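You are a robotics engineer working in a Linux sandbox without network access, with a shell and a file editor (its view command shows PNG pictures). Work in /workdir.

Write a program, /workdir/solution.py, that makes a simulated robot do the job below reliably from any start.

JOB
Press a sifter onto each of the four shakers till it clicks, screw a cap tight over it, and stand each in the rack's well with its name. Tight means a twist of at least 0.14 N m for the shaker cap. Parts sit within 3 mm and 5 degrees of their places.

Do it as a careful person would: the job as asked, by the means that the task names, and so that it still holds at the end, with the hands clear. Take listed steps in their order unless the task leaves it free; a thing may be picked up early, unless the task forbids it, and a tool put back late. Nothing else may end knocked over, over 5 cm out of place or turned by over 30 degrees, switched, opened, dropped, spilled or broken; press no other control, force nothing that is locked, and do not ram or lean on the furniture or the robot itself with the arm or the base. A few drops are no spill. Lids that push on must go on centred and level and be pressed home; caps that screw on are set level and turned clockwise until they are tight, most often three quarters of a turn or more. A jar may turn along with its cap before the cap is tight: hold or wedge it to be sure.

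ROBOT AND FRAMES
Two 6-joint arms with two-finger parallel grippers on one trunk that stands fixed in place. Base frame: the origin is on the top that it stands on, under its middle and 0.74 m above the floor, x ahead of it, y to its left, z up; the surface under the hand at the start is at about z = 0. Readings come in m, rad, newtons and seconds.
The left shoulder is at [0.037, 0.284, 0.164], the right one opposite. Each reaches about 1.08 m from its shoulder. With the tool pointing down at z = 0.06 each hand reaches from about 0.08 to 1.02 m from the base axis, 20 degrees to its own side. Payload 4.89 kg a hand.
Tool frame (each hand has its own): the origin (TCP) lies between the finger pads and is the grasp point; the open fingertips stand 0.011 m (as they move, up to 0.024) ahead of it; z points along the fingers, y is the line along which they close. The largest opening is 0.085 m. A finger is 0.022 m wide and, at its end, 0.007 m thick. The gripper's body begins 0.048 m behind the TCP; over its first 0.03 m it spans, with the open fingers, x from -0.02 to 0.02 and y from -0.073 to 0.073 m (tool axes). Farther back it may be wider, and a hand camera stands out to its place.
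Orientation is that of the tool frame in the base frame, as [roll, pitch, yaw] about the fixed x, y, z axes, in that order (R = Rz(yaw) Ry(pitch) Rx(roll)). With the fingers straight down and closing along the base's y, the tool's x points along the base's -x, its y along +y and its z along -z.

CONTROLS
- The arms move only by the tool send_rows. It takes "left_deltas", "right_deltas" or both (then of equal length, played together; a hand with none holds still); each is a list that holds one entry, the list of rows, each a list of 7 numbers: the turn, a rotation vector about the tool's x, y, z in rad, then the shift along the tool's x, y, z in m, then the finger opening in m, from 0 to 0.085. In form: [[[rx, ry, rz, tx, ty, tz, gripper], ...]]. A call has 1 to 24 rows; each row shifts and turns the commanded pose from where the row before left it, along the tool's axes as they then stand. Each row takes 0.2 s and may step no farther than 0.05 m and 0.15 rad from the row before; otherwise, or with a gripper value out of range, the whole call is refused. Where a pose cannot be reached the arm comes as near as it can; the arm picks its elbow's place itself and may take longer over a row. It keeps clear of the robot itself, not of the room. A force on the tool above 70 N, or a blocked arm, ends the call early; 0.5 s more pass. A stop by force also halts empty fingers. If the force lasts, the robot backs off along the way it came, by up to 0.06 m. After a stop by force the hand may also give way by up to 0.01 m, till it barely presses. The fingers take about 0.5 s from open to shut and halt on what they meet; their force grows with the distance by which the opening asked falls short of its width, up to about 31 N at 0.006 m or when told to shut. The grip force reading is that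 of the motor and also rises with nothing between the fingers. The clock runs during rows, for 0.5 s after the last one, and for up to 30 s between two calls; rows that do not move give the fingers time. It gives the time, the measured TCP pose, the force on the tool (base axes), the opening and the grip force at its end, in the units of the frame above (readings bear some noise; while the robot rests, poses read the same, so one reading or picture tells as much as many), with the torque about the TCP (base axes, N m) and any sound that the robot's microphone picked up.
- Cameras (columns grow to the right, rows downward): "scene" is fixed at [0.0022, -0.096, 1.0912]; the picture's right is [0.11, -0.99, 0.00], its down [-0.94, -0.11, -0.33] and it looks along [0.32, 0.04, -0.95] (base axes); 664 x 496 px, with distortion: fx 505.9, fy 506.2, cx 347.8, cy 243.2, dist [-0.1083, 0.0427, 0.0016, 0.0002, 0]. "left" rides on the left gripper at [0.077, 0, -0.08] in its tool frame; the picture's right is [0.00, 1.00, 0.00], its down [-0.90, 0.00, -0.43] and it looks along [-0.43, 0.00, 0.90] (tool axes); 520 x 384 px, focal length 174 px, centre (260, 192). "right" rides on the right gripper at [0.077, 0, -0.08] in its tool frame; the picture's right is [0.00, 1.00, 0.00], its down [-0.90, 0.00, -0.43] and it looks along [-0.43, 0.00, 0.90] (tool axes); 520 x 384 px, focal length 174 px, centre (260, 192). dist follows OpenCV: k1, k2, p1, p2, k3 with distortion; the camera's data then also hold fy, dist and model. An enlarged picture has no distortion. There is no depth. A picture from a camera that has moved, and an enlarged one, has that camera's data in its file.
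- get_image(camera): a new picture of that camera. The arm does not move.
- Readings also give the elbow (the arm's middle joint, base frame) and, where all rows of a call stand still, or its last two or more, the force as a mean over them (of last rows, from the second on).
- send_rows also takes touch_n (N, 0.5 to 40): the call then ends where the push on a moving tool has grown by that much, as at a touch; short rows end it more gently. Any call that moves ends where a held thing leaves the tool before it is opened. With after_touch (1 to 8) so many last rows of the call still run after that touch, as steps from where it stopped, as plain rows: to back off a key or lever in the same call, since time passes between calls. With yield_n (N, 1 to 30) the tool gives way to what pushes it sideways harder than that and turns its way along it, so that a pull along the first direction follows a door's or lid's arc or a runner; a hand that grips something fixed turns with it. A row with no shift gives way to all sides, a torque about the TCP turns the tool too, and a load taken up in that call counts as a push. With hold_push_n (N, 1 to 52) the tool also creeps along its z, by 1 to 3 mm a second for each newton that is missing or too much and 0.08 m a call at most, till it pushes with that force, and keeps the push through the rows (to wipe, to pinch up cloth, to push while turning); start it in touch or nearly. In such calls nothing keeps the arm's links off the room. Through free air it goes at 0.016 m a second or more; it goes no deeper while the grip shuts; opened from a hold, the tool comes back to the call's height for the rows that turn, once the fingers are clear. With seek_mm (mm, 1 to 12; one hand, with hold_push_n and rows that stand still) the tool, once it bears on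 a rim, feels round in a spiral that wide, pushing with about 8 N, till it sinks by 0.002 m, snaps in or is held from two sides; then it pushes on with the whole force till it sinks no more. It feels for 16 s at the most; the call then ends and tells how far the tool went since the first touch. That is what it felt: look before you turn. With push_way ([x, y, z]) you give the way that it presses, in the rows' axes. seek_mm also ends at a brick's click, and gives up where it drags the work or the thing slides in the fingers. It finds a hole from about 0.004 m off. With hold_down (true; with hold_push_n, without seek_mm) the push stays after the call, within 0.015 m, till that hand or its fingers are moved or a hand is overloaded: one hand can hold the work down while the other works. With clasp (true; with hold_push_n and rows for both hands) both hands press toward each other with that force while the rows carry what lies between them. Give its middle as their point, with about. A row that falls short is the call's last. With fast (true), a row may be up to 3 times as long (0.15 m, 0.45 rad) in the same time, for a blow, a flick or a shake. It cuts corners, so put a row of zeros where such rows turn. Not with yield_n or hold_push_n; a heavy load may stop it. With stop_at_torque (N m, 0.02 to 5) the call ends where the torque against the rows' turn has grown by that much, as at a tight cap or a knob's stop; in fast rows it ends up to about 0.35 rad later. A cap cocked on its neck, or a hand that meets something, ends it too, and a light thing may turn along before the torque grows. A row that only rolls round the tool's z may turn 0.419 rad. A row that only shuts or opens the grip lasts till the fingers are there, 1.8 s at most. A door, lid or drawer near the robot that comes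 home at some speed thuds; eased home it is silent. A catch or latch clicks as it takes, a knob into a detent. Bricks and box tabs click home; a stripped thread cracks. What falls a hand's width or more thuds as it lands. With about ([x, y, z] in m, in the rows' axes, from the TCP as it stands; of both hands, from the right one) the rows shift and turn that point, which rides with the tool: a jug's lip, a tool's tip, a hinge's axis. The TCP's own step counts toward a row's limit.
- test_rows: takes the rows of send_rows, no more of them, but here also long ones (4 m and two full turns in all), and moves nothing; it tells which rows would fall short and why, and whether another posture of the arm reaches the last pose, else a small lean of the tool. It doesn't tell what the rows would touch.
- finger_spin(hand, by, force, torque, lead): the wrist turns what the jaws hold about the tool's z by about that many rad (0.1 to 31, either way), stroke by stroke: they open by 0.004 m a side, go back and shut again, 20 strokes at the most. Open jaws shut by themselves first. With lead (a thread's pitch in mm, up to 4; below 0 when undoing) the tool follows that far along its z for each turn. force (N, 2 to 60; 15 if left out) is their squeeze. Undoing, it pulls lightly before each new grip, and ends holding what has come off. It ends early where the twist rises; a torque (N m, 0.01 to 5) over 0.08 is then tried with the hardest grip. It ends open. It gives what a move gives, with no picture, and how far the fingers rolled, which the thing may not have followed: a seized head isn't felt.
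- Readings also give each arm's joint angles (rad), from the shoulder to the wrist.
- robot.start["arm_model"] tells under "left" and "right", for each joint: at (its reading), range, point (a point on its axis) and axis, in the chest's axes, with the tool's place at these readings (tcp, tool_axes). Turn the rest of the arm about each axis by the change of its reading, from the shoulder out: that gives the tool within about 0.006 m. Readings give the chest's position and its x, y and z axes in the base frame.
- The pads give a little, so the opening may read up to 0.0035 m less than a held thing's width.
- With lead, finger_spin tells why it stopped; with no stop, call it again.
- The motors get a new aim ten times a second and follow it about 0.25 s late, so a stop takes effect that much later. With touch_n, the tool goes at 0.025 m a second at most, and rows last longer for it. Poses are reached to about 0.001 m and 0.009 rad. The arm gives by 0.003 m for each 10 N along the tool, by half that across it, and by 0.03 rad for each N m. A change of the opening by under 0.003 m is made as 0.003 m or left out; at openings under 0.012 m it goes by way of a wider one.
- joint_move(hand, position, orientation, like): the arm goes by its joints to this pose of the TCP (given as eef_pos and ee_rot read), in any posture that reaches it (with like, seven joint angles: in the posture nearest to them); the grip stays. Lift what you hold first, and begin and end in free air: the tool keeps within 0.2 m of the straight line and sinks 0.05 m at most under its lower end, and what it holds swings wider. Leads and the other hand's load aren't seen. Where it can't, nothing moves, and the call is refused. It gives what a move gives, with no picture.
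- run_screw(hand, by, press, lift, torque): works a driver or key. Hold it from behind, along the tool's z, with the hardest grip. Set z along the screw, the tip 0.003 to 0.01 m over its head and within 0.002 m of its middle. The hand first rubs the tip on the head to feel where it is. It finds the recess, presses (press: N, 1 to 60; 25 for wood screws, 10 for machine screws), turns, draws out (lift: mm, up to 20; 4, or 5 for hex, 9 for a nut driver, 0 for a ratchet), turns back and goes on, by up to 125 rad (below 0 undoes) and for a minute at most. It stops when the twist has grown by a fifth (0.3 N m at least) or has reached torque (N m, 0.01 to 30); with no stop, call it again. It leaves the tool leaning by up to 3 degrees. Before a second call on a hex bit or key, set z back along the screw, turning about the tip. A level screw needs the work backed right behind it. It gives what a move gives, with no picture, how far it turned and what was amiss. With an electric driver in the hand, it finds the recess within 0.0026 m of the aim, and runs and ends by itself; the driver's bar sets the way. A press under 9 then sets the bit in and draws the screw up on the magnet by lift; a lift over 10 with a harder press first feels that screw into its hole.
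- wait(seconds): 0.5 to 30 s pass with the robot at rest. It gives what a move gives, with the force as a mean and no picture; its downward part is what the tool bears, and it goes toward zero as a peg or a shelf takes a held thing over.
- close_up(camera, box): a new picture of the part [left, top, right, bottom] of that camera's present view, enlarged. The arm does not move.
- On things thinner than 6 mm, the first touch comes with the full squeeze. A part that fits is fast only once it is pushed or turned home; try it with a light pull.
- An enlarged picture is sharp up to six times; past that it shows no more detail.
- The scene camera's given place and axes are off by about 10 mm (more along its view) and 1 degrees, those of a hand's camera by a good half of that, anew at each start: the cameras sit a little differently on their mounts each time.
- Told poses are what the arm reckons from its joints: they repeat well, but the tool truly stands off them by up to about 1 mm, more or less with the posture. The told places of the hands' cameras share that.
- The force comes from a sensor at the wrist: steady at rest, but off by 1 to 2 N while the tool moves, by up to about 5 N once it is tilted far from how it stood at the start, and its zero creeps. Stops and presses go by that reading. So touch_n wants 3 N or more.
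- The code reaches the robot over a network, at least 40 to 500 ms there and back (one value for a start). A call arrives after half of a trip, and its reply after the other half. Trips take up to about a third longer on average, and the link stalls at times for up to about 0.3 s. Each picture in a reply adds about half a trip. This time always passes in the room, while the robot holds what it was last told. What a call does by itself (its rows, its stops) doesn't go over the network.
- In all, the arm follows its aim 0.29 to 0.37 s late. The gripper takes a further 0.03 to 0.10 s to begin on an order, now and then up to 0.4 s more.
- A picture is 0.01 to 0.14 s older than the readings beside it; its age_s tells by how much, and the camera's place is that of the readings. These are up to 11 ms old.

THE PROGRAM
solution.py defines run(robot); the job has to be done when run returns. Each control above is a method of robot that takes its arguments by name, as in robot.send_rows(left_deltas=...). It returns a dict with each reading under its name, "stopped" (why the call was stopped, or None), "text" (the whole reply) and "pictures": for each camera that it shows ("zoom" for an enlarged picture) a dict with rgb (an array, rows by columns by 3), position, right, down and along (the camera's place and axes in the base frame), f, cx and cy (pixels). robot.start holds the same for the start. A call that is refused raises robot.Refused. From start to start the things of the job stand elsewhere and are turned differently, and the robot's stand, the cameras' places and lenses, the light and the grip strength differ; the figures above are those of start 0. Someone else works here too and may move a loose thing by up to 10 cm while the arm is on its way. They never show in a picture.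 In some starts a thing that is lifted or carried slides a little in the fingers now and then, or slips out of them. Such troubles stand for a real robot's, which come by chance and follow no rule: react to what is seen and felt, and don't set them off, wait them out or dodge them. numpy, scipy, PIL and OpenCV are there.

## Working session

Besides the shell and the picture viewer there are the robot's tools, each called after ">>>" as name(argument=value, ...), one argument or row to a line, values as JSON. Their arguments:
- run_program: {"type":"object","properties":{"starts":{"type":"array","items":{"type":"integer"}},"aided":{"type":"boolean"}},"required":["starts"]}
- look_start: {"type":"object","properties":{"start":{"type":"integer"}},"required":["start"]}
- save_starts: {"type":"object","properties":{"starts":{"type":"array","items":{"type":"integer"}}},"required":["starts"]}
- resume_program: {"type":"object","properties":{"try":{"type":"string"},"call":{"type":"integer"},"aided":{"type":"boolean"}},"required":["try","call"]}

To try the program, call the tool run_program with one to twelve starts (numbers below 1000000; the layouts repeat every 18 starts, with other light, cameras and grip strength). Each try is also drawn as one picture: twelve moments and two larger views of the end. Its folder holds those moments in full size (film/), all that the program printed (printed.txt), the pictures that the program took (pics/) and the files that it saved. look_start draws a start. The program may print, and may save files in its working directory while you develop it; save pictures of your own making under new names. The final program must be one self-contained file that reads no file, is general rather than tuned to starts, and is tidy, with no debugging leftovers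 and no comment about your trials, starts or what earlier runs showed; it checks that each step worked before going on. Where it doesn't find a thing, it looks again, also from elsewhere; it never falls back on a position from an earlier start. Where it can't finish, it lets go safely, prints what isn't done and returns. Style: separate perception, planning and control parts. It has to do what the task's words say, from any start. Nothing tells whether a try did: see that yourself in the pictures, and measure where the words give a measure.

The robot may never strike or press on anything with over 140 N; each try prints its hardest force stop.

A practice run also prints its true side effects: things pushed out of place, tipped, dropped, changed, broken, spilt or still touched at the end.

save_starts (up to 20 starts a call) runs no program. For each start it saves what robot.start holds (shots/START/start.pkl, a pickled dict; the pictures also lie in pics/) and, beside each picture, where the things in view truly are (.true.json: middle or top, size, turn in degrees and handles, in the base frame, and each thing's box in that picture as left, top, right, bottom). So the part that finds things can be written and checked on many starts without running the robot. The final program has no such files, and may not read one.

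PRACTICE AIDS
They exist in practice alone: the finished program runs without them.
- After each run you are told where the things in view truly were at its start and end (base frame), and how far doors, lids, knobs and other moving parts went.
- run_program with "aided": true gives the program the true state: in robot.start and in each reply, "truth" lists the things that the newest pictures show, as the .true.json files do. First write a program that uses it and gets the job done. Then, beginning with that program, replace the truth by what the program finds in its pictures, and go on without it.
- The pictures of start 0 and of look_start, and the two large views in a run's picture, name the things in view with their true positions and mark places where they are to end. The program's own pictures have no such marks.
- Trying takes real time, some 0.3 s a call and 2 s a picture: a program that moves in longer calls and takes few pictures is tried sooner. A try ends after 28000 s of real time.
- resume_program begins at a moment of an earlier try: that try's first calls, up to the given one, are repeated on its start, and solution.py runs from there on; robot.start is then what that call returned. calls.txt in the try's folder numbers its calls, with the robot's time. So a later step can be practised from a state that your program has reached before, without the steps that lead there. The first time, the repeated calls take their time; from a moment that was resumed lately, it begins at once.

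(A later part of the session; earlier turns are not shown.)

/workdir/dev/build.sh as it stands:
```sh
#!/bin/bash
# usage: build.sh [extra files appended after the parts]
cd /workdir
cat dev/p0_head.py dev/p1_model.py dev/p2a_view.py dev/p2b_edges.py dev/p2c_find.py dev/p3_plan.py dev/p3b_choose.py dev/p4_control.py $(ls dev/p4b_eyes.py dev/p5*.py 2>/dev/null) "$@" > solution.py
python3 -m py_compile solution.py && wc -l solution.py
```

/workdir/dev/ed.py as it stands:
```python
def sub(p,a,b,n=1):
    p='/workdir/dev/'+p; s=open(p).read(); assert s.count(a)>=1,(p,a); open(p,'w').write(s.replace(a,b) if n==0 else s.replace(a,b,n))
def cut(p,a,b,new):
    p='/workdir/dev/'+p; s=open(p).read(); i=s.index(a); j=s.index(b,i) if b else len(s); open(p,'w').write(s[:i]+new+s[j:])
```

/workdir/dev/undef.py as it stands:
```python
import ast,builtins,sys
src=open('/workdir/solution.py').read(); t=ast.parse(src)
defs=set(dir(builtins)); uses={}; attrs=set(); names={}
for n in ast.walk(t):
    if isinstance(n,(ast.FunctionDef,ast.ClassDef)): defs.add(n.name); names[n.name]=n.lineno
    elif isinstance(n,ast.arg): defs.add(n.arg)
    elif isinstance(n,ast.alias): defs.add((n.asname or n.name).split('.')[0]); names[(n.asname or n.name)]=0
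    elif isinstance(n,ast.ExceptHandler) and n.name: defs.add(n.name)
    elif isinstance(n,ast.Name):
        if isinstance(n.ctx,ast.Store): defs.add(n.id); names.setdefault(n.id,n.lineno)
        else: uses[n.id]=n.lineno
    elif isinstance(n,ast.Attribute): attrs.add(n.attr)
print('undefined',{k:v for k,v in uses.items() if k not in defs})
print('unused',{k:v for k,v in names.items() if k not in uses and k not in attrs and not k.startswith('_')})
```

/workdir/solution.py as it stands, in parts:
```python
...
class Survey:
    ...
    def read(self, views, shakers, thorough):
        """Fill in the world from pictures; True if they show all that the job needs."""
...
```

```bash
cd /workdir; cat dev/p2c_find.py
```

```text
def patch(points, normal=UP):
    points = np.asarray(points)[:, :3]
    return np.hstack([points, np.broadcast_to(normal, points.shape)])


def band(radius, *heights):
    points = np.vstack([ring(radius, height, 12) for height in heights])
    return patch(points, unit(points[:, :3] * [1, 1, 0]))


def disc(height, *radii, centre=(0, 0)):
    return patch(np.vstack([ring(radius, height, 8, centre) for radius in radii]))


def looks_of(part):
    """The patches of a part's surface, each with its tint and its weight."""
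    if part.kind == "sifter" and part.lying:
        return [(np.vstack([band(0.019, 0.002, 0.008), disc(0.010, 0.015)]), "white", 1)]
    if part.kind == "sifter":
        return [(disc(0.010, 0.004, 0.009), "holes", 1), (disc(0.010, 0.0135, 0.017), "white", 1)]
    if part.kind == "cap":
        return [(disc(0.023, 0.007, 0.014, 0.020), "dark", 1)]
    label, filling = COLOURS[part.name]
    head = (band(0.018, 0.065, 0.076), "white", 1)
    if "cap" in part.fitted:
        head = (np.vstack([band(0.0225, 0.068, 0.080), disc(0.0855, 0.005, 0.010, 0.015, 0.019)]), "dark", 0.7)
    return [(band(0.021, 0.007, 0.017), filling, 0.5), (band(0.022, 0.024, 0.030, 0.047), label, 1), head]


TAG_PATCHES = [patch(rectangle(tag, (0.008, 0.024), RACK[2], 2)) for tag in TAGS]
RACK_LOOKS = ([(tag, "tag", 1) for tag in TAG_PATCHES]
              + [(disc(RACK[2], 0.008, 0.017, centre=well), "well", 1) for well in WELLS])
BOARD_LOOKS = [(patch(rectangle((0, 0), (0.117, 0.142), BOARD, 8)), "board", 1),
               (patch(rectangle((0, 0), (0.137, 0.162), 0, 8)), "wood", 1)]
PANEL = turn([0, LEAFLET_LEAN, 0])
LEAFLET_LOOKS = [(patch(np.vstack([stroke((0, -0.205, 0.005), (0, 0.205, 0.005), 16)]
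                                  + [stroke((0, y, 0), (0, y, 0.12), 6) for y in (-0.205, 0.205)])[:, :3] @ PANEL.T),
                  "white", 1),
                 (patch(np.vstack([stroke((-0.008, -0.205, 0), (-0.008, 0.205, 0), 16)]
                                  + [stroke((0, y, 0), (0.04, y, 0), 4) for y in (-0.235, 0.235)])), "wood", 0.5)]


def match(looks, poses, views):
    """For each pose, how well the pictures show the patches' tints there (0 to 1)."""
    result = np.zeros(len(poses))
    for surface, tint, importance in looks:
        points = carried(poses, surface)
        normals = np.einsum("nij,pj->npi", poses[:, :3, :3], surface[:, 3:])
        hits, seen = np.zeros(len(poses)), np.full(len(poses), 0.01 * len(surface))
        for view in views:
            if view.shows(view.project(points[::23])).any():
                pixels = view.project(points)
                weight = np.maximum(np.sum(normals * unit(view.eye - points), -1) - 0.15, 0) * view.shows(pixels)
                hits += np.sum(weight * likeness(sample(view.tone, pixels), tint), 1)
                seen += weight.sum(1)
        result += importance * np.log(hits / seen + 0.02)
    return np.exp(result / sum(importance for _, _, importance in looks))


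def scatter(poses, shift, steps, spins=(0,)):
    """Copies of poses, shifted over a level grid and turned about the vertical."""
    line = np.linspace(-shift, shift, steps)
    shifts = np.array(list(itertools.product(line, line, [0])))
    spun = np.array([frame(turn(UP * spin) @ pose[:3, :3], pose[:3, 3]) for pose in poses for spin in spins])
    result = np.repeat(spun, len(shifts), 0)
    result[:, :3, 3] += np.tile(shifts, (len(spun), 1))
    return result


def best_match(looks, poses, views, step, spin=0.0):
    """The best of the poses, improved on two finer grids, and its match."""
    for _ in range(3):
        scores = match(looks, poses, views)
        best = poses[scores.argmax()]
        poses = scatter([best], step * 0.7, 5, (-spin / 2, 0, spin / 2) if spin else (0,))
        step, spin = step / 2, spin / 2
    return best, scores.max()


def blobs(views, world, tint, height, area, apart=0.025, most=12):
    """Places at a height above the table where patches of a tint show, the largest first."""
    found, margin = [], 0.05 if tint == "white" else -0.03
    for view in views:
        ground = view.at_height(view.cells, height)
        mask = (likeness(sample(view.tone, view.cells), tint) > 0.5) & ~view.hidden & world.on_table(ground, margin)
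        labels, count = ndimage.label(mask, np.ones((3, 3)))
        cell = (4 * (view.eye[2] - height) / view.focal) ** 2
        for index in np.flatnonzero(np.bincount(labels.ravel(), minlength=1)[1:] * cell > area) + 1:
            found.append((np.sum(labels == index) * cell, np.median(ground[labels == index], 0) * [1, 1, 0]))
    places = []
    for _, place in sorted(found, key=lambda blob: -blob[0]):
        if all(np.linalg.norm(place - other) > apart for other in places):
            places.append(place)
    return places[:most]


def find_leaflet(views):
    starts = [frame(position=(x, y, 0)) for x in np.arange(0.38, 0.62, 0.008) for y in np.arange(-0.26, 0.26, 0.02)]
    pose, score = best_match(LEAFLET_LOOKS, scatter(starts, 0, 1, np.linspace(-0.12, 0.12, 7)), views, 0.015, 0.04)
    return leaflet_box(pose) if score > 0.3 else None


def regions(views, tints, area):
    """The connected stretches of the table's plane that show the tints, each as its points, largest first."""
    points = np.stack(np.meshgrid(np.arange(-0.2, 0.9, 0.005), np.arange(-0.9, 0.9, 0.005), [0]), -1)[:, :, 0]
    hits, seen = np.zeros(points.shape[:2]), np.zeros(points.shape[:2])
    for view in views:
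        pixels = view.project(points)
        tone, shown = sample(view.tone, pixels), view.shows(pixels)
        hits += shown * np.max([likeness(tone, tint) for tint in tints], 0)
        seen += shown
    labels, count = ndimage.label(ndimage.binary_opening(hits > 0.3 * seen + 0.1, iterations=2))
    stretches = [points[labels == index + 1] for index in range(count)]
    return sorted((stretch for stretch in stretches if len(stretch) * 0.005 ** 2 > area), key=len, reverse=True)


def find_table(views):
    """The near, far, right and left edges of the table's top, or None."""
    for top in regions(views, ("wood", "board"), 0.3):
        return (*np.percentile(top[:, 0], [0.3, 99.8]), *np.percentile(top[:, 1], [0.2, 99.8]))
    return None


def find_boards(views):
    boards = []
    for stretch in regions(views, ("board",), 0.015):
        starts = scatter([frame(position=stretch.mean(0))], 0.075, 11, np.arange(18) * math.pi / 18)
        pose, score = best_match(BOARD_LOOKS, starts, views, 0.015, math.pi / 18)
        if score > 0.45 and all(board.outside(pose[:3, 3]) > 0 for board in boards):
            pose, _ = fit(SHAPES["board"], pose, views, leeway(0.005, spin=0.03), 0.008)
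            boards.append(Box(pose, np.array([0.25, 0.30, BOARD])))
    return boards


def tag_looks(names):
    """The rack's tags in an order, but for the brown one, which hardly differs from the rack's wood."""
    return [(tag, COLOURS[name][0], 1) for tag, name in zip(TAG_PATCHES, names) if COLOURS[name][0] != "brown"]


def find_rack(views, world):
    """The rack's pose or None. Once its wells have names, it is known by its tags alone."""
    looks = tag_looks(world.wells) or RACK_LOOKS
    starts = [frame(turn(UP * yaw), place - turn(UP * yaw) @ (tag * [1, 1, 0]))
              for place in blobs(views, world, "tag", RACK[2], 0.0002, most=10)
              for tag in TAGS for yaw in np.arange(48) * math.pi / 24]
    if not starts:
        return None
    pose, score = best_match(looks, np.array(starts), views, 0.015, math.pi / 24)
    return pose if score > 0.25 else None


def name_wells(views, rack):
    """The names of the wells in their order; none if the tags don't show clearly."""
    orders = {names: match(tag_looks(names), rack[None], views)[0] for names in itertools.permutations(COLOURS)}
    names = max(orders, key=orders.get)
    return names if orders[names] > 0.3 else ()


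def calibrate(camera, views, rack):
    """Correct a camera's place from views of the rack, the near ones first; gives the misfit that remains."""
    marks = np.vstack([WELLS, TAGS])

    def misfits(change):
        camera.error = change[:6]
        points = apply(displaced(rack, np.array([change[6], change[7], 0, 0, 0, change[8]])), marks)
        return np.concatenate([((view.project(points) - pixels) / view.focal * view.eye[2])[shown].ravel()
                               for view, pixels, shown in sightings])

    for reach, highest, ways in ((0.016, 0.32, leeway(0.01, 0.008, 0.015, 0.05)), (0.008, 1, leeway(0.004, 0.003, 0.008, 0.02)),
                                 (0.003, 1, leeway(0.002, 0.002, 0.005, 0.01))):
        sightings = []
        for view in (view for view in views if view.eye[2] < highest):
            pose, strength = fit(SHAPES["rack"], rack, [view], ways, reach)
            pixels = view.project(apply(pose, marks))
            if strength > 0.15 and view.shows(pixels).sum() >= 4:
                sightings.append((view, pixels, view.shows(pixels)))
        if len(sightings) < 2:
            return math.inf
        start = np.append(camera.error, [0, 0, 0])
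        for loss in ("soft_l1", "cauchy"):
            start = least_squares(lambda change: np.append(misfits(change) / 0.0004, change[:6] / ([0.01] * 3 + [0.02] * 3)),
                                  start, loss=loss, x_scale=0.01).x
        misfit = np.percentile(np.abs(misfits(start)), 75)
        rack = displaced(rack, np.array([start[6], start[7], 0, 0, 0, start[8]]))
    return misfit if len(sightings) >= 4 else math.inf


def hide_part(views, part):
    corners = np.vstack([ring(part.radius + 0.003, height, 12)[:, :3]
                         for height in (0, np.linalg.norm(part.top - part.foot) + 0.001)])
    for view in views:
        view.hide(apply(part.pose, corners))


def set_down(part, axis, ground, eye):
    """The part turned to an axis and moved along the line of sight till it touches the ground."""
    height = ground + part.height / 2 * abs(axis[2]) + part.radius * math.hypot(*axis[:2])
    centre = part.centre + (eye - part.centre) * (height - part.centre[2]) / (eye[2] - part.centre[2])
    return replace(part, centre=centre, axis=axis)


def fit_part(part, views, ways, reach):
    """The best fit of a part near where it is, and its edges' strength. A sifter's holes show only when it is upright."""
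    tries = [(shape_of(part), 0, 1.0)]
    if "sifter" in (part.kind, *part.fitted[-1:]):
        tries = [(shape_of(part), spin, 1.0) for spin in np.arange(4) * math.pi / 12]
    if part.kind == "sifter":
        tries = [(SHAPES["sifter wall"], 0, 0.85)] + tries * (not part.lying)
    ways, results = np.vstack([ways, [0, 0, 0, *(0.3 * part.axis)]]), []
    for shape, spin, trust in tries:
        pose, strength = fit(shape, part.pose @ frame(turn(UP * spin)), views, ways, reach)
        results.append((part.placed(pose), trust * strength))
    return max(results, key=lambda result: result[1])


def resting_axes(part, thorough):
    """The ways in which a part may rest, and how far each is trusted; if thorough, discs may stand on edge too."""
    if thorough and part.kind != "shaker":
        return [(UP, 1.0)] + [(heading(yaw), 0.85) for yaw in np.arange(8) * math.pi / 8]
    return [(way * unit(part.axis * [1, 1, 0]), 1.0) for way in (1, -1)] if part.lying else [(UP, 1.0)]


def level_fits(part, views, world, eye, reach, thorough):
    """Fits of a part that rests level on the table or a board."""
    near_edge = abs(world.off_boards(part.centre)) < part.radius + 0.012
    grounds = (0, BOARD) if near_edge else (world.ground(part.centre),)
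    for (axis, trust), ground in itertools.product(resting_axes(part, thorough), grounds):
        ways = leeway(0.004) if axis[2] else leeway(0.004, 0.001, 0.02, 0.15)
        level, strength = fit_part(set_down(part, axis, ground, eye), views, ways, reach)
        clear = world.off_boards(level.centre)
        stable = clear < 0.003 if ground else clear > part.radius - 0.003
        yield level, trust * strength * (1 if stable else 0.8)


def leaning_fits(part, views, world, eye, reach):
    """Fits of an upright part that leans on a board's edge."""
    edge = world.off_boards(part.centre)
    if abs(edge) < part.radius + 0.012:
        away = unit([world.off_boards(part.centre + step) - edge for step in np.eye(3) * 1e-4])
        for tilt in (0.26, 0.42):
            start = set_down(part, UP * math.cos(tilt) + away * math.sin(tilt), 0, eye)
            leaning, strength = fit_part(start, views, leeway(0.004, 0.002, 0.08), reach)
            if leaning.tilt > 0.15 and -0.008 < world.off_boards(leaning.centre) < part.radius + 0.008:
                yield set_down(leaning, leaning.axis, 0, eye), 0.95 * strength


def propped_fits(shaker, views, world, eye, reach):
    """Fits of a lying shaker with one end up on something."""
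    for (axis, _), slope in itertools.product(resting_axes(shaker, False), (-0.7, -0.45, -0.2, 0.2, 0.45, 0.7)):
        start = set_down(shaker, axis * math.cos(slope) + UP * math.sin(slope), 0, eye)
        propped, strength = fit_part(start, views, leeway(0.004, 0.003, 0.08, 0.15), reach)
        if propped.lying and abs(propped.axis[2]) > 0.06:
            yield propped, 0.92 * strength


def measure(part, views, world, reach, thorough):
    """A part's exact pose and the strength of its edges."""
    views = [view for view in views if view.shows(view.project(part.centre))]
    if not views:
        return part, 0.0
    eye = views[0].eye if len(views) == 1 else part.centre + UP
    tilted_fits = propped_fits if part.kind == "shaker" and part.lying else leaning_fits
    return max(*level_fits(part, views, world, eye, reach, thorough), *tilted_fits(part, views, world, eye, reach),
               (part, 0.0), key=lambda result: result[1])


def shows_inside(part, view):
    """Whether a sifter or cap has its open side toward the eye: then the inner edge of its wall shows."""
    rim = ring(1, 0, 96)[:, :3]
    squarely = np.abs(rim @ unit(apply(np.linalg.inv(part.pose), view.eye))) < 0.6
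    wall, within = (edge_scores(ring(BORE[part.kind] - inset, part.height, 96)[squarely], part.pose[None], view, 0.0005)[0]
                    for inset in (0, 0.004))
    return bool(wall - within > 0.07)


def peaks(scores, count):
    """The flat indices of the highest local peaks of a grid of scores."""
    return np.argsort(-np.where(scores == ndimage.maximum_filter(scores, 3), scores, 0).ravel())[:count]


def inspect(part, view, world):
    """A part as one close picture shows it on the table, where it was or pushed aside, and the strength of its edges."""
    poses = scatter([part.pose], 0.03, 41)
    lines = shape_of(part, holes=False).outline(apply(np.linalg.inv(part.pose), view.eye))
    scores = edge_scores(lines, poses, view, 0.001) * (np.linalg.norm(poses[:, :3, 3] - part.foot, axis=1) < 0.03)
    results = [measure(part, [view], world, reach, thorough=True) for reach in (0.008, 0.025)]
    results += [measure(part.placed(pose), [view], world, 0.003, thorough=False)
                for pose in poses[peaks(scores.reshape(41, 41), 6)]]
    found, strength = max(results, key=lambda result: result[1])
    return replace(found, flipped=part.kind != "shaker" and not found.lying and shows_inside(found, view)), strength


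def measure_held(part, view, tool):
    """The pose of a held part in the tool frame and the strength of its edges.

    The part can slide along the pads and swing between them; it counts as slid only where that fits clearly better.
    A bare shaker's glass shows too little to tell a swing from a slide.
    """
    def fitted(pose, spread):
        for _ in range(2):
            pose, strength = fit(shape, pose, [view], axes * np.array(spread)[:, None], 0.0012)
        return pose, strength

    axes = np.kron(np.eye(2), tool[:3, :3].T)[[0, 2, 1, 3, 4, 5]]
    shape, known = shape_of(part, holes=False), tool @ part.pose
    lines = shape.outline(apply(np.linalg.inv(known), view.eye))
    slides = np.linspace(-0.012, 0.012, 25)
    glass = part.kind == "shaker" and "cap" not in part.fitted
    swings = [0] if glass else np.linspace(-0.2, 0.2, 15 if part.kind == "shaker" else 7)
    poses = np.array([frame(turn([0, swing, 0]), part.centre) @ shifted(part.pose, -part.centre) for swing in swings])
    poses = np.repeat(poses, len(slides) ** 2, 0)
    poses[:, :3, 3] += np.tile(list(itertools.product(slides, [0], slides)), (len(swings), 1))
    scores = edge_scores(lines, tool @ poses, view, 0.0007).reshape(len(swings), len(slides), -1)
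    results = [fitted(known, (0.0008, 0.0002, 0.0004, 0.004, 0.012, 0.004))]
    results += [fitted(pose, (0.002, 0.002, 0.0007, 0.008, 0.008 if glass else 0.05, 0.008))
                for pose in (known, *tool @ poses[peaks(scores, 8)])]
    scores = edge_scores(lines, np.array([pose for pose, _ in results]), view, 0.0004)
    scores -= [0.2 * angle_between(pose[:3, 2], known[:3, 2]) + 0.03 * (index > 0) for index, (pose, _) in enumerate(results)]
    pose, strength = results[scores.argmax()]
    return part.placed(np.linalg.inv(tool) @ pose), strength


def find_shaker(views, world, shaker):
    """Where a shaker with a given name and fittings stands or lies, and how well it matches."""
    looks, results = looks_of(shaker), [(None, 0.0)]
    for place in blobs(views, world, COLOURS[shaker.name][0], 0.04, 0.00004, most=5):
        ground = UP * world.ground(place)
        standing = scatter([frame(position=place + ground)], 0.036, 13)
        standing[:, 2, 3] = world.ground(standing[:, :3, 3])
        results.append(best_match(looks, standing, views, 0.006))
        lying = [Part("shaker", place + ground + UP * shaker.radius, heading(yaw)).pose
                 for yaw in np.arange(24) * math.pi / 12]
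        results.append(best_match(looks, scatter(lying, 0.016, 5), views, 0.008, math.pi / 12))
    pose, score = max(results, key=lambda result: result[1])
    return (shaker.placed(pose) if score else None), score


def find_discs(views, world, kind, on_edge=False):
    """The sifters or the caps in the pictures, the clearest first."""
    models = [Part(kind, UP * HEIGHT[kind] / 2, UP)]
    if on_edge:
        models = [Part(kind, UP * RADIUS[kind], heading(yaw)) for yaw in np.arange(12) * math.pi / 6]
    tint, area = ("dark", 0.0003) if kind == "cap" else ("white", 0.00015) if on_edge else ("holes", 0.00008)
    model, found = models[0], []
    for _ in range(2):
        results = []
        for place in blobs(views, world, tint, 2 * model.centre[2] + BOARD / 2, area, apart=0.015):
            starts = scatter([shifted(other.pose, place) for other in models], 0.025, 11)
            starts[:, 2, 3] += world.ground(starts[:, :3, 3])
            results.append(best_match(looks_of(model), starts, views, 0.005))
        for pose, score in sorted(results, key=lambda result: -result[1]):
            part = model.placed(pose)
            if (score > 0.4 and world.on_table(part.centre) and world.leaflet[0].distance(part.centre) > 0.005
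                    and world.rack.outside(part.centre) > 0.003
                    and all(np.linalg.norm(part.centre - other.centre) > 0.03 for other in found)):
                found.append(part)
                hide_part(views, part)
    return found


def find_racked(views, world, shaker):
    """The shaker as it stands in its well, if its cap shows there and no other shaker's label; else None."""
    part = shaker.standing(world.well(shaker.name))
    scores = {name: match([(band(0.022, 0.029, 0.047), label, 1)], part.pose[None], views)[0]
              for name, (label, _) in COLOURS.items()}
    lid = match([(disc(part.height + sum(RISE.values()), 0.007, 0.014, 0.019), "dark", 1)], part.pose[None], views)[0]
    return part if lid > 0.4 and scores[shaker.name] > max(scores.values()) - 0.06 else None


def find_parts(views, world, shakers, thorough):
    """All the shakers, caps and sifters that the pictures show; if thorough, also discs that stand on edge."""
    racked = [part for part in (find_racked(views, world, shaker) for shaker in shakers if "cap" in shaker.fitted) if part]
    for view in views:
        view.hide(world.rack.corners(0.002))
    for part in racked:
        hide_part(views, part)
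    loose = []
    guesses = [(find_shaker(views, world, shaker), shaker) for shaker in shakers
               if all(part.name != shaker.name for part in racked)]
    for (part, score), shaker in sorted(guesses, key=lambda guess: -guess[0][1]):
        if part and any(np.linalg.norm(part.centre - other.centre) < 0.04 for other in loose):
            part, score = find_shaker(views, world, shaker)
        if score > 0.12:
            loose.append(part)
            hide_part(views, part)
    loose += find_discs(views, world, "cap") + find_discs(views, world, "sifter")
    if thorough:
        loose += find_discs(views, world, "sifter", on_edge=True)
    for view in views:
        view.unmask()
    measured = [measure(part, views, world, 0.012, thorough) for part in loose]
    return racked + [part for part, strength in measured if part.kind == "shaker" or strength > 0.2]
```

```bash
cd /workdir; python3 - <<'E'
exec(open('/workdir/dev/ed.py').read())
sub('p2c_find.py','yield propped, 0.92 * strength','yield propped, 0.88 * strength')
E
dev/build.sh dev/x_log.py; python3 dev/undef.py; python3 -m py_compile solution.py && echo ok
```

```text
2574 solution.py
undefined {}
unused {}
ok
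```

>>> run_program(
  starts=[70,71,72,73,74,75,76,77,78,79,80,81],
  aided=false,
)

```text
start 70: the program ran to its end; ended at 1010 s after 521 calls; force stops 0; side effects: none; picture: runs/027_start70/film.png
truly, at the start (base frame, m): shaker rack middle [0.341, -0.109, 0.014], turned -93.0 degrees; salt shaker middle [0.464, -0.508, 0.05], turned 131.0 degrees; pepper shaker middle [0.43, 0.118, 0.05], turned 55.0 degrees; garlic shaker middle [0.278, -0.515, 0.05], turned -33.0 degrees; cayenne shaker middle [0.296, 0.146, 0.05], turned -104.0 degrees; sifter middle [0.456, -0.374, 0.015], turned 119.0 degrees; shaker cap middle [0.374, -0.569, 0.02], turned 66.0 degrees; sifter middle [0.151, 0.268, 0.005], turned -178.0 degrees; shaker cap middle [0.46, -0.028, 0.012], turned -57.0 degrees; sifter middle [0.442, -0.21, 0.005], turned 21.0 degrees; shaker cap middle [0.266, -0.584, 0.022], turned -92.0 degrees; sifter middle [0.401, 0.378, 0.005], turned 95.0 degrees; leaflet middle [0.607, -0.089, 0.133], turned -89.0 degrees; green board middle [0.337, -0.442, 0.005], turned -67.0 degrees
truly, at the end (base frame, m): shaker rack middle [0.341, -0.109, 0.014], turned -93.0 degrees; salt shaker middle [0.357, -0.015, 0.048], turned 163.0 degrees; pepper shaker middle [0.352, -0.078, 0.048], turned -10.0 degrees; garlic shaker middle [0.349, -0.142, 0.048], turned -17.0 degrees; cayenne shaker middle [0.345, -0.206, 0.048], turned 145.0 degrees; sifter middle [0.345, -0.206, 0.085], turned 66.0 degrees; shaker cap middle [0.345, -0.206, 0.082], turned 175.0 degrees; shaker cap middle [0.357, -0.015, 0.082], turned 51.0 degrees; sifter middle [0.349, -0.142, 0.085], turned -25.0 degrees; shaker cap middle [0.352, -0.078, 0.082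], turned 118.0 degrees; sifter middle [0.352, -0.078, 0.085], turned -3.0 degrees; shaker cap middle [0.349, -0.142, 0.082], turned -95.0 degrees; green board middle [0.337, -0.442, 0.005], turned -67.0 degrees; green board middle [0.358, 0.216, 0.005], turned -101.0 degrees; leaflet middle [0.607, -0.089, 0.133], turned -89.0 degrees
The garlic shaker's cap is tight: it took 0.20 N m or more.
The cayenne shaker's cap is tight: it took 0.20 N m or more.
Looking again: the sifter is not where it was.
The pepper shaker's cap is tight: it took 0.20 N m or more.
The salt shaker's cap is tight: it took 0.20 N m or more.
Done: all four shakers have their sifters, are capped tight and stand in their wells.

start 71: the program ran to its end; ended at 1198 s after 529 calls; force stops 0; side effects: none; picture: runs/027_start71/film.png
truly, at the start (base frame, m): shaker rack middle [0.356, -0.091, 0.014], turned -89.0 degrees; salt shaker middle [0.441, -0.328, 0.05], turned 99.0 degrees; pepper shaker middle [0.46, 0.316, 0.05], turned 128.0 degrees; cayenne shaker middle [0.288, 0.204, 0.05], turned -177.0 degrees; sifter middle [0.532, -0.434, 0.012], turned 82.0 degrees; shaker cap middle [0.458, -0.447, 0.022], turned 66.0 degrees; sifter middle [0.13, 0.305, 0.005], turned 42.0 degrees; shaker cap middle [0.252, -0.026, 0.012], turned -23.0 degrees; sifter middle [0.448, -0.244, 0.013], turned -19.0 degrees; shaker cap middle [0.219, -0.106, 0.012], turned -26.0 degrees; sifter middle [0.261, 0.438, 0.013], turned 96.0 degrees; shaker cap middle [0.281, 0.363, 0.022], turned 33.0 degrees; leaflet middle [0.609, -0.035, 0.133], turned -90.0 degrees; green board middle [0.361, -0.4, 0.005], turned -76.0 degrees; green board middle [0.329, 0.266, 0.005],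 turned -114.0 degrees
truly, at the end (base frame, m): shaker rack middle [0.356, -0.091, 0.014], turned -90.0 degrees; salt shaker middle [0.366, 0.004, 0.048], turned 74.0 degrees; pepper shaker middle [0.365, -0.06, 0.048], turned -21.0 degrees; garlic shaker middle [0.366, -0.123, 0.048], turned -53.0 degrees; cayenne shaker middle [0.367, -0.188, 0.048], turned 67.0 degrees; sifter middle [0.367, -0.188, 0.085], turned 35.0 degrees; shaker cap middle [0.365, -0.06, 0.082], turned -143.0 degrees; shaker cap middle [0.366, 0.004, 0.082], turned 165.0 degrees; sifter middle [0.366, 0.004, 0.085], turned -78.0 degrees; shaker cap middle [0.367, -0.188, 0.082], turned 26.0 degrees; shaker cap middle [0.366, -0.123, 0.082], turned -46.0 degrees; green board middle [0.361, -0.4, 0.005], turned -76.0 degrees; green board middle [0.329, 0.266, 0.005], turned -115.0 degrees
The cayenne shaker's cap is tight: it took 0.20 N m or more.
The salt shaker's cap is tight: it took 0.20 N m or more.
The pepper shaker's cap is tight: it took 0.20 N m or more.
The garlic shaker's cap is tight: it took 0.20 N m or more.
Done: all four shakers have their sifters, are capped tight and stand in their wells.

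start 72: the program ran to its end; ended at 1608 s after 669 calls; force stops 0; side effects: none; picture: runs/027_start72/film.png
truly, at the start (base frame, m): shaker rack middle [0.314, 0.03, 0.014], turned -88.0 degrees; salt shaker middle [0.452, -0.231, 0.05], turned 118.0 degrees; pepper shaker middle [0.125, 0.095, 0.04], turned -64.0 degrees; garlic shaker middle [0.255, -0.169, 0.05], turned 84.0 degrees; cayenne shaker middle [0.315, 0.48, 0.04], turned 171.0 degrees; sifter middle [0.433, -0.356, 0.015], turned 116.0 degrees; shaker cap middle [0.27, -0.405, 0.022], turned 106.0 degrees; sifter middle [0.198, -0.054, 0.005], turned 135.0 degrees; shaker cap middle [0.198, 0.282, 0.022], turned 30.0 degrees; sifter middle [0.214, 0.077, 0.005], turned -118.0 degrees; shaker cap middle [0.135, -0.21, 0.016], turned -64.0 degrees; sifter middle [0.441, 0.387, 0.015], turned 45.0 degrees; shaker cap middle [0.227, 0.375, 0.022], turned -51.0 degrees; leaflet middle [0.555, 0.04, 0.133], turned -90.0 degrees; green board middle [0.322, -0.274, 0.005], turned -80.0 degrees; green board middle [0.302, 0.333, 0.005], turned -96.0 degrees
truly, at the end (base frame, m): shaker rack middle [0.314, 0.03, 0.014], turned -88.0 degrees; salt shaker middle [0.321, 0.126, 0.048], turned -78.0 degrees; pepper shaker middle [0.322, 0.062, 0.048], turned -114.0 degrees; garlic shaker middle [0.325, -0.002, 0.048], turned 34.0 degrees; cayenne shaker middle [0.326, -0.066, 0.048], turned 21.0 degrees; shaker cap middle [0.326, -0.066, 0.082], turned -119.0 degrees; shaker cap middle [0.322, 0.062, 0.082], turned 140.0 degrees; shaker cap middle [0.325, -0.002, 0.082], turned -1.0 degrees; sifter middle [0.321, 0.126, 0.085], turned -72.0 degrees; shaker cap middle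 [0.321, 0.126, 0.082], turned -155.0 degrees; green board middle [0.302, 0.333, 0.005], turned -96.0 degrees; green board middle [0.322, -0.274, 0.005], turned -80.0 degrees; leaflet middle [0.555, 0.04, 0.133], turned -90.0 degrees
The cayenne shaker's cap is tight: it took 0.20 N m or more.
Looking again: the left hand missed the sifter.
The garlic shaker's cap is tight: it took 0.20 N m or more.
Looking again: the sifter met nothing.
The pepper shaker's cap is tight: it took 0.20 N m or more.
Looking again: the salt shaker slipped out of the right hand.
The salt shaker's cap is tight: it took 0.20 N m or more.
Done: all four shakers have their sifters, are capped tight and stand in their wells.

start 73: the program ran to its end; ended at 1335 s after 676 calls; force stops 0; side effects: none; picture: runs/027_start73/film.png
truly, at the start (base frame, m): shaker rack middle [0.324, -0.051, 0.014], turned -86.0 degrees; salt shaker middle [0.195, -0.258, 0.05], turned -114.0 degrees; pepper shaker middle [0.189, 0.33, 0.022], turned -107.0 degrees; garlic shaker middle [0.201, -0.117, 0.04], turned -147.0 degrees; cayenne shaker middle [0.326, 0.475, 0.022], turned -19.0 degrees; sifter middle [0.199, -0.476, 0.015], turned -127.0 degrees; shaker cap middle [0.401, -0.279, 0.022], turned 12.0 degrees; sifter middle [0.327, 0.159, 0.015], turned 29.0 degrees; shaker cap middle [0.454, -0.012, 0.012], turned 142.0 degrees; sifter middle [0.594, -0.34, 0.005], turned 72.0 degrees; shaker cap middle [0.313, -0.254, 0.022], turned 146.0 degrees; sifter middle [0.189, 0.141, 0.005], turned 53.0 degrees; shaker cap middle [0.202, 0.232, 0.017], turned -32.0 degrees; leaflet middle [0.611, -0.056, 0.133], turned -90.0 degrees; green board middle [0.329, -0.356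, 0.005], turned -82.0 degrees; green board middle [0.388, 0.27, 0.005], turned -108.0 degrees
truly, at the end (base frame, m): shaker rack middle [0.325, -0.051, 0.014], turned -86.0 degrees; salt shaker middle [0.329, 0.045, 0.048], turned 38.0 degrees; pepper shaker middle [0.332, -0.019, 0.048], turned -53.0 degrees; garlic shaker middle [0.336, -0.083, 0.048], turned 124.0 degrees; cayenne shaker middle [0.341, -0.146, 0.048], turned -130.0 degrees; shaker cap middle [0.329, 0.045, 0.082], turned -29.0 degrees; sifter middle [0.336, -0.083, 0.085], turned -103.0 degrees; shaker cap middle [0.332, -0.019, 0.082], turned -65.0 degrees; shaker cap middle [0.336, -0.083, 0.082], turned -108.0 degrees; shaker cap middle [0.341, -0.146, 0.082], turned 101.0 degrees; green board middle [0.329, -0.356, 0.005], turned -82.0 degrees; green board middle [0.388, 0.27, 0.005], turned -108.0 degrees; leaflet middle [0.611, -0.056, 0.133], turned -90.0 degrees
The garlic shaker's cap is tight: it took 0.20 N m or more.
Looking again: the salt shaker slipped out of the right hand.
The salt shaker's cap is tight: it took 0.20 N m or more.
The pepper shaker's cap is tight: it took 0.20 N m or more.
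Looking again: the left hand missed the cap.
The cayenne shaker's cap is tight: it took 0.20 N m or more.
Done: all four shakers have their sifters, are capped tight and stand in their wells.

start 74: the program ran to its end; ended at 1083 s after 541 calls; force stops 0; side effects: none; picture: runs/027_start74/film.png
truly, at the start (base frame, m): shaker rack middle [0.345, -0.065, 0.014], turned -90.0 degrees; salt shaker middle [0.19, -0.296, 0.05], turned 12.0 degrees; pepper shaker middle [0.57, 0.267, 0.022], turned 85.0 degrees; garlic shaker middle [0.461, -0.125, 0.04], turned 148.0 degrees; cayenne shaker middle [0.415, 0.334, 0.05], turned -110.0 degrees; sifter middle [0.277, -0.346, 0.015], turned 44.0 degrees; shaker cap middle [0.458, -0.408, 0.022], turned 172.0 degrees; sifter middle [0.231, 0.006, 0.005], turned -106.0 degrees; shaker cap middle [0.234, 0.159, 0.022], turned -73.0 degrees; sifter middle [0.398, -0.3, 0.015], turned -82.0 degrees; shaker cap middle [0.229, -0.506, 0.018], turned -36.0 degrees; sifter middle [0.324, 0.328, 0.015], turned 121.0 degrees; shaker cap middle [0.167, 0.304, 0.012], turned -37.0 degrees; leaflet middle [0.608, -0.058, 0.133], turned -91.0 degrees; green board middle [0.349, -0.36, 0.005], turned -81.0 degrees; green board middle [0.351, 0.265, 0.005], turned -98.0 degrees
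truly, at the end (base frame, m): shaker rack middle [0.345, -0.065, 0.014], turned -90.0 degrees; salt shaker middle [0.354, 0.03, 0.048], turned 9.0 degrees; pepper shaker middle [0.354, -0.033, 0.048], turned 165.0 degrees; garlic shaker middle [0.355, -0.097, 0.048], turned 104.0 degrees; cayenne shaker middle [0.356, -0.16, 0.048], turned 100.0 degrees; sifter middle [0.354, -0.033, 0.085], turned -35.0 degrees; shaker cap middle [0.356, -0.16, 0.082], turned -41.0 degrees; sifter middle [0.356, -0.16, 0.085], turned 170.0 degrees; shaker cap middle [0.354, 0.03, 0.082], turned 32.0 degrees; sifter middle [0.355, -0.097, 0.085], turned -101.0 degrees; shaker cap middle [0.355, -0.097, 0.082], turned 99.0 degrees; sifter middle [0.354, 0.03, 0.085], turned 4.0 degrees; shaker cap middle [0.354, -0.033, 0.082], turned -129.0 degrees; green board middle [0.349, -0.36, 0.005], turned -81.0 degrees; green board middle [0.351, 0.265, 0.005], turned -98.0 degrees; leaflet middle [0.608, -0.058, 0.133], turned -91.0 degrees
The salt shaker's cap is tight: it took 0.20 N m or more.
The cayenne shaker's cap is tight: it took 0.20 N m or more.
The garlic shaker's cap is tight: it took 0.20 N m or more.
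The pepper shaker's cap is tight: it took 0.20 N m or more.
Done: all four shakers have their sifters, are capped tight and stand in their wells.

start 75: the program ran to its end; ended at 1044 s after 530 calls; force stops 0; side effects: none; picture: runs/027_start75/film.png
truly, at the start (base frame, m): shaker rack middle [0.35, 0.04, 0.014], turned -90.0 degrees; salt shaker middle [0.468, -0.314, 0.05], turned 46.0 degrees; pepper shaker middle [0.427, 0.324, 0.05], turned 101.0 degrees; garlic shaker middle [0.28, -0.427, 0.05], turned -64.0 degrees; cayenne shaker middle [0.181, 0.249, 0.04], turned 173.0 degrees; sifter middle [0.233, 0.001, 0.005], turned 18.0 degrees; shaker cap middle [0.379, -0.179, 0.022], turned -118.0 degrees; sifter middle [0.462, 0.105, 0.005], turned -89.0 degrees; shaker cap middle [0.506, 0.415, 0.022], turned -41.0 degrees; sifter middle [0.447, -0.074, 0.005], turned -108.0 degrees; shaker cap middle [0.247, -0.286, 0.022], turned 56.0 degrees; sifter middle [0.256, 0.49, 0.015], turned -174.0 degrees; shaker cap middle [0.313, 0.515, 0.017], turned 82.0 degrees; leaflet middle [0.607, 0.071, 0.133], turned -87.0 degrees; green board middle [0.348, 0.353, 0.005], turned -109.0 degrees; green board middle [0.369, -0.278, 0.005], turned -70.0 degrees
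truly, at the end (base frame, m): shaker rack middle [0.35, 0.04, 0.014], turned -90.0 degrees; salt shaker middle [0.36, 0.135, 0.048], turned 51.0 degrees; pepper shaker middle [0.36, 0.072, 0.048], turned -2.0 degrees; garlic shaker middle [0.359, 0.007, 0.048], turned -43.0 degrees; cayenne shaker middle [0.36, -0.055, 0.048], turned 64.0 degrees; shaker cap middle [0.36, 0.135, 0.082], turned 6.0 degrees; sifter middle [0.36, -0.055, 0.085], turned 161.0 degrees; shaker cap middle [0.36, -0.055, 0.082], turned -3.0 degrees; sifter middle [0.36, 0.135, 0.085], turned -135.0 degrees; shaker cap middle [0.359, 0.007, 0.082], turned -167.0 degrees; shaker cap middle [0.36, 0.072, 0.082], turned 98.0 degrees; green board middle [0.348, 0.353, 0.005], turned -109.0 degrees; green board middle [0.369, -0.278, 0.005], turned -70.0 degrees; leaflet middle [0.607, 0.071, 0.133], turned -87.0 degrees
The pepper shaker's cap is tight: it took 0.20 N m or more.
The salt shaker's cap is tight: it took 0.20 N m or more.
The cayenne shaker's cap is tight: it took 0.20 N m or more.
The garlic shaker's cap is tight: it took 0.20 N m or more.
Done: all four shakers have their sifters, are capped tight and stand in their wells.

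start 76: the program ran to its end; ended at 1199 s after 563 calls; force stops 0; side effects: none; picture: runs/027_start76/film.png
truly, at the start (base frame, m): shaker rack middle [0.322, 0.001, 0.014], turned -93.0 degrees; salt shaker middle [0.229, -0.386, 0.05], turned -174.0 degrees; pepper shaker middle [0.223, 0.302, 0.05], turned 80.0 degrees; garlic shaker middle [0.299, -0.234, 0.05], turned -100.0 degrees; cayenne shaker middle [0.462, 0.182, 0.04], turned -127.0 degrees; sifter middle [0.461, -0.396, 0.015], turned -69.0 degrees; shaker cap middle [0.506, -0.387, 0.018], turned 68.0 degrees; sifter middle [0.214, 0.381, 0.011], turned 99.0 degrees; shaker cap middle [0.163, 0.125, 0.012], turned 172.0 degrees; sifter middle [0.234, -0.202, 0.015], turned 82.0 degrees; shaker cap middle [0.441, -0.011, 0.012], turned 136.0 degrees; sifter middle [0.533, 0.335, 0.014], turned 26.0 degrees; shaker cap middle [0.534, 0.386, 0.022], turned 138.0 degrees; leaflet middle [0.605, 0.04, 0.133], turned -90.0 degrees; green board middle [0.339, -0.286, 0.005], turned -86.0 degrees
truly, at the end (base frame, m): shaker rack middle [0.322, 0.001, 0.014], turned -93.0 degrees; salt shaker middle [0.337, 0.095, 0.048], turned -175.0 degrees; pepper shaker middle [0.333, 0.032, 0.048], turned -23.0 degrees; garlic shaker middle [0.33, -0.032, 0.048], turned -137.0 degrees; cayenne shaker middle [0.327, -0.096, 0.048], turned 128.0 degrees; sifter middle [0.337, 0.095, 0.085], turned -73.0 degrees; shaker cap middle [0.337, 0.095, 0.082], turned 169.0 degrees; shaker cap middle [0.333, 0.032, 0.082], turned -67.0 degrees; shaker cap middle [0.33, -0.032, 0.082], turned -58.0 degrees; sifter middle [0.33, -0.032, 0.085], turned -82.0 degrees; shaker cap middle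 [0.327, -0.096, 0.082], turned -51.0 degrees; green board middle [0.382, 0.367, 0.005], turned -108.0 degrees; green board middle [0.339, -0.286, 0.005], turned -86.0 degrees
The pepper shaker's cap is tight: it took 0.20 N m or more.
The salt shaker's cap is tight: it took 0.20 N m or more.
The garlic shaker's cap is tight: it took 0.20 N m or more.
Looking again: the left hand missed the sifter.
The cayenne shaker's cap is tight: it took 0.20 N m or more.
Done: all four shakers have their sifters, are capped tight and stand in their wells.

start 77: the program ran to its end; ended at 1148 s after 556 calls; force stops 0; side effects: none; picture: runs/027_start77/film.png
truly, at the start (base frame, m): shaker rack middle [0.382, 0.144, 0.014], turned -112.0 degrees; salt shaker middle [0.148, -0.183, 0.022], turned 112.0 degrees; pepper shaker middle [0.16, 0.611, 0.022], turned -104.0 degrees; garlic shaker middle [0.439, -0.05, 0.05], turned -124.0 degrees; cayenne shaker middle [0.367, 0.592, 0.05], turned 80.0 degrees; sifter middle [0.556, -0.223, 0.014], turned 93.0 degrees; shaker cap middle [0.178, -0.062, 0.012], turned 6.0 degrees; sifter middle [0.243, 0.021, 0.005], turned 24.0 degrees; shaker cap middle [0.242, 0.185, 0.012], turned -66.0 degrees; sifter middle [0.312, -0.366, 0.012], turned -146.0 degrees; shaker cap middle [0.304, -0.283, 0.022], turned 162.0 degrees; shaker cap middle [0.211, 0.323, 0.012], turned 83.0 degrees; green board middle [0.377, -0.193, 0.005], turned -67.0 degrees; leaflet middle [0.605, 0.14, 0.133], turned -90.0 degrees; green board middle [0.34, 0.471, 0.005], turned -101.0 degrees
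truly, at the end (base frame, m): shaker rack middle [0.382, 0.144, 0.014], turned -112.0 degrees; salt shaker middle [0.427, 0.228, 0.048], turned -28.0 degrees; pepper shaker middle [0.403, 0.169, 0.048], turned 173.0 degrees; garlic shaker middle [0.378, 0.11, 0.048], turned -172.0 degrees; cayenne shaker middle [0.354, 0.051, 0.048], turned -126.0 degrees; shaker cap middle [0.354, 0.051, 0.082], turned 90.0 degrees; shaker cap middle [0.403, 0.169, 0.082], turned 63.0 degrees; shaker cap middle [0.378, 0.11, 0.082], turned -82.0 degrees; shaker cap middle [0.427, 0.228, 0.082], turned -125.0 degrees; green board middle [0.34, 0.471, 0.005], turned -101.0 degrees; leaflet middle [0.605, 0.14, 0.133], turned -90.0 degrees; green board middle [0.377, -0.193, 0.005], turned -67.0 degrees
The cayenne shaker's cap is tight: it took 0.20 N m or more.
The garlic shaker's cap is tight: it took 0.20 N m or more.
The pepper shaker's cap is tight: it took 0.20 N m or more.
The salt shaker's cap is tight: it took 0.20 N m or more.
Done: all four shakers have their sifters, are capped tight and stand in their wells.

start 78: the program ran to its end; ended at 1394 s after 679 calls; force stops 0; side effects: none; picture: runs/027_start78/film.png
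truly, at the start (base frame, m): shaker rack middle [0.35, 0.04, 0.014], turned -90.0 degrees; salt shaker middle [0.366, -0.449, 0.022], turned -170.0 degrees; pepper shaker middle [0.56, 0.346, 0.022], turned -97.0 degrees; garlic shaker middle [0.2, -0.079, 0.04], turned 68.0 degrees; cayenne shaker middle [0.138, 0.286, 0.022], turned 85.0 degrees; sifter middle [0.24, -0.193, 0.015], turned -142.0 degrees; shaker cap middle [0.42, -0.232, 0.022], turned -176.0 degrees; sifter middle [0.478, 0.517, 0.005], turned -112.0 degrees; shaker cap middle [0.222, 0.473, 0.018], turned -137.0 degrees; sifter middle [0.287, -0.399, 0.015], turned 33.0 degrees; shaker cap middle [0.337, -0.179, 0.022], turned 100.0 degrees; sifter middle [0.242, 0.295, 0.015], turned -89.0 degrees; shaker cap middle [0.479, 0.452, 0.022], turned -96.0 degrees; leaflet middle [0.605, 0.04, 0.133], turned -90.0 degrees; green board middle [0.354, 0.342, 0.005], turned -97.0 degrees; green board middle [0.35, -0.262, 0.005], turned -79.0 degrees
truly, at the end (base frame, m): shaker rack middle [0.35, 0.04, 0.014], turned -90.0 degrees; salt shaker middle [0.36, 0.135, 0.048], turned 11.0 degrees; pepper shaker middle [0.36, 0.072, 0.048], turned -114.0 degrees; garlic shaker middle [0.359, 0.008, 0.048], turned -63.0 degrees; cayenne shaker middle [0.36, -0.056, 0.048], turned 116.0 degrees; shaker cap middle [0.36, 0.135, 0.082], turned -47.0 degrees; sifter middle [0.36, 0.135, 0.085], turned 100.0 degrees; shaker cap middle [0.36, -0.056, 0.082], turned 105.0 degrees; shaker cap middle [0.359, 0.008, 0.082], turned 141.0 degrees; shaker cap middle [0.36, 0.072, 0.082], turned -40.0 degrees; green board middle [0.354, 0.342, 0.005], turned -97.0 degrees; green board middle [0.35, -0.262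, 0.005], turned -79.0 degrees
Looking again: the garlic shaker slipped out of the right hand.
The garlic shaker's cap is tight: it took 0.20 N m or more.
The salt shaker's cap is tight: it took 0.20 N m or more.
The pepper shaker's cap is tight: it took 0.20 N m or more.
The cayenne shaker's cap is tight: it took 0.20 N m or more.
Done: all four shakers have their sifters, are capped tight and stand in their wells.

start 79: the program ran to its end; ended at 1408 s after 659 calls; force stops 0; side effects: none; picture: runs/027_start79/film.png
truly, at the start (base frame, m): shaker rack middle [0.352, 0.023, 0.014], turned -86.0 degrees; salt shaker middle [0.51, -0.295, 0.05], turned 1.0 degrees; pepper shaker middle [0.525, 0.404, 0.05], turned 120.0 degrees; garlic shaker middle [0.538, -0.259, 0.04], turned -99.0 degrees; cayenne shaker middle [0.449, 0.098, 0.04], turned -166.0 degrees; sifter middle [0.456, -0.135, 0.015], turned -136.0 degrees; shaker cap middle [0.29, -0.373, 0.022], turned -19.0 degrees; sifter middle [0.121, 0.229, 0.005], turned -93.0 degrees; shaker cap middle [0.253, 0.052, 0.012], turned 162.0 degrees; sifter middle [0.444, -0.242, 0.015], turned -102.0 degrees; shaker cap middle [0.242, -0.039, 0.012], turned 41.0 degrees; sifter middle [0.408, 0.504, 0.005], turned 85.0 degrees; shaker cap middle [0.229, 0.324, 0.022], turned 55.0 degrees; leaflet middle [0.609, 0.009, 0.133], turned -88.0 degrees; green board middle [0.358, -0.273, 0.005], turned -82.0 degrees; green board middle [0.369, 0.338, 0.005], turned -103.0 degrees
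truly, at the end (base frame, m): shaker rack middle [0.352, 0.023, 0.014], turned -86.0 degrees; salt shaker middle [0.355, 0.118, 0.048], turned 23.0 degrees; pepper shaker middle [0.359, 0.054, 0.048], turned -13.0 degrees; garlic shaker middle [0.363, -0.009, 0.048], turned -127.0 degrees; cayenne shaker middle [0.367, -0.073, 0.048], turned 124.0 degrees; sifter middle [0.355, 0.118, 0.085], turned -144.0 degrees; shaker cap middle [0.363, -0.009, 0.082], turned 128.0 degrees; shaker cap middle [0.359, 0.054, 0.082], turned -97.0 degrees; sifter middle [0.367, -0.073, 0.085], turned -137.0 degrees; shaker cap middle [0.367, -0.073, 0.082], turned 106.0 degrees; sifter middle [0.359, 0.054, 0.085], turned -61.0 degrees; shaker cap middle [0.355, 0.118, 0.082], turned 167.0 degrees; green board middle [0.369, 0.338, 0.005], turned -103.0 degrees; green board middle [0.358, -0.272, 0.005], turned -82.0 degrees
Looking again: the right hand missed the sifter.
Looking again: the pepper shaker is not where it was.
The pepper shaker's cap is tight: it took 0.20 N m or more.
The cayenne shaker's cap is tight: it took 0.20 N m or more.
The salt shaker's cap is tight: it took 0.20 N m or more.
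The garlic shaker's cap is tight: it took 0.20 N m or more.
Done: all four shakers have their sifters, are capped tight and stand in their wells.

start 80: the program ran to its end; ended at 1124 s after 556 calls; force stops 0; side effects: none; picture: runs/027_start80/film.png
truly, at the start (base frame, m): shaker rack middle [0.374, 0.048, 0.014], turned -84.0 degrees; salt shaker middle [0.398, -0.313, 0.05], turned -15.0 degrees; pepper shaker middle [0.434, 0.331, 0.05], turned 16.0 degrees; garlic shaker middle [0.163, -0.19, 0.05], turned -150.0 degrees; cayenne shaker middle [0.182, 0.258, 0.05], turned 77.0 degrees; sifter middle [0.269, -0.416, 0.015], turned 20.0 degrees; shaker cap middle [0.379, -0.208, 0.022], turned 4.0 degrees; sifter middle [0.225, 0.099, 0.005], turned 66.0 degrees; sifter middle [0.333, -0.396, 0.015], turned -158.0 degrees; shaker cap middle [0.262, 0.004, 0.012], turned 19.0 degrees; sifter middle [0.51, 0.423, 0.012], turned -157.0 degrees; shaker cap middle [0.385, 0.461, 0.022], turned -46.0 degrees; leaflet middle [0.614, 0.022, 0.133], turned -89.0 degrees; green board middle [0.342, 0.358, 0.005], turned -98.0 degrees; green board middle [0.339, -0.27, 0.005], turned -75.0 degrees
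truly, at the end (base frame, m): shaker rack middle [0.374, 0.048, 0.014], turned -84.0 degrees; salt shaker middle [0.374, 0.144, 0.048], turned 12.0 degrees; pepper shaker middle [0.38, 0.081, 0.048], turned -127.0 degrees; garlic shaker middle [0.386, 0.018, 0.048], turned 179.0 degrees; cayenne shaker middle [0.392, -0.046, 0.048], turned -31.0 degrees; shaker cap middle [0.38, 0.081, 0.082], turned 106.0 degrees; shaker cap middle [0.386, 0.018, 0.082], turned -138.0 degrees; shaker cap middle [0.374, 0.144, 0.082], turned 178.0 degrees; sifter middle [0.374, 0.144, 0.085], turned 101.0 degrees; shaker cap middle [0.392, -0.046, 0.082], turned -17.0 degrees; green board middle [0.342, 0.358, 0.005], turned -98.0 degrees; green board middle [0.339, -0.27, 0.005], turned -75.0 degrees
The cayenne shaker's cap is tight: it took 0.20 N m or more.
The salt shaker's cap is tight: it took 0.20 N m or more.
The pepper shaker's cap is tight: it took 0.20 N m or more.
The garlic shaker's cap is tight: it took 0.20 N m or more.
Done: all four shakers have their sifters, are capped tight and stand in their wells.

start 81: the program ran to its end; ended at 1149 s after 556 calls; force stops 0; side effects: none; picture: runs/027_start81/film.png
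truly, at the start (base frame, m): shaker rack middle [0.37, -0.037, 0.014], turned -76.0 degrees; salt shaker middle [0.435, -0.288, 0.05], turned -114.0 degrees; pepper shaker middle [0.232, -0.113, 0.04], turned 139.0 degrees; garlic shaker middle [0.203, -0.451, 0.04], turned -9.0 degrees; cayenne shaker middle [0.463, 0.214, 0.05], turned -82.0 degrees; sifter middle [0.36, -0.47, 0.015], turned -84.0 degrees; shaker cap middle [0.249, -0.263, 0.012], turned 161.0 degrees; sifter middle [0.525, 0.32, 0.012], turned 85.0 degrees; shaker cap middle [0.427, 0.323, 0.022], turned 136.0 degrees; sifter middle [0.199, -0.35, 0.013], turned -85.0 degrees; shaker cap middle [0.545, -0.338, 0.012], turned 35.0 degrees; sifter middle [0.153, 0.147, 0.005], turned -30.0 degrees; shaker cap middle [0.266, 0.439, 0.017], turned -136.0 degrees; leaflet middle [0.604, -0.046, 0.133], turned -91.0 degrees; green board middle [0.372, -0.387, 0.005], turned -75.0 degrees; green board middle [0.356, 0.276, 0.005], turned -100.0 degrees
truly, at the end (base frame, m): shaker rack middle [0.369, -0.037, 0.014], turned -76.0 degrees; salt shaker middle [0.355, 0.057, 0.048], turned -129.0 degrees; pepper shaker middle [0.372, -0.005, 0.048], turned 83.0 degrees; garlic shaker middle [0.386, -0.066, 0.048], turned -13.0 degrees; cayenne shaker middle [0.402, -0.128, 0.048], turned 149.0 degrees; shaker cap middle [0.386, -0.066, 0.082], turned 54.0 degrees; sifter middle [0.402, -0.128, 0.085], turned -46.0 degrees; shaker cap middle [0.355, 0.057, 0.082], turned -157.0 degrees; shaker cap middle [0.372, -0.005, 0.082], turned 162.0 degrees; shaker cap middle [0.402, -0.128, 0.082], turned 58.0 degrees; green board middle [0.372, -0.387, 0.005], turned -75.0 degrees; green board middle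 [0.356, 0.276, 0.005], turned -100.0 degrees
The salt shaker's cap is tight: it took 0.20 N m or more.
The cayenne shaker's cap is tight: it took 0.20 N m or more.
The pepper shaker's cap is tight: it took 0.20 N m or more.
Looking again: the right hand missed the sifter.
The garlic shaker's cap is tight: it took 0.20 N m or more.
Done: all four shakers have their sifters, are capped tight and stand in their wells.
```

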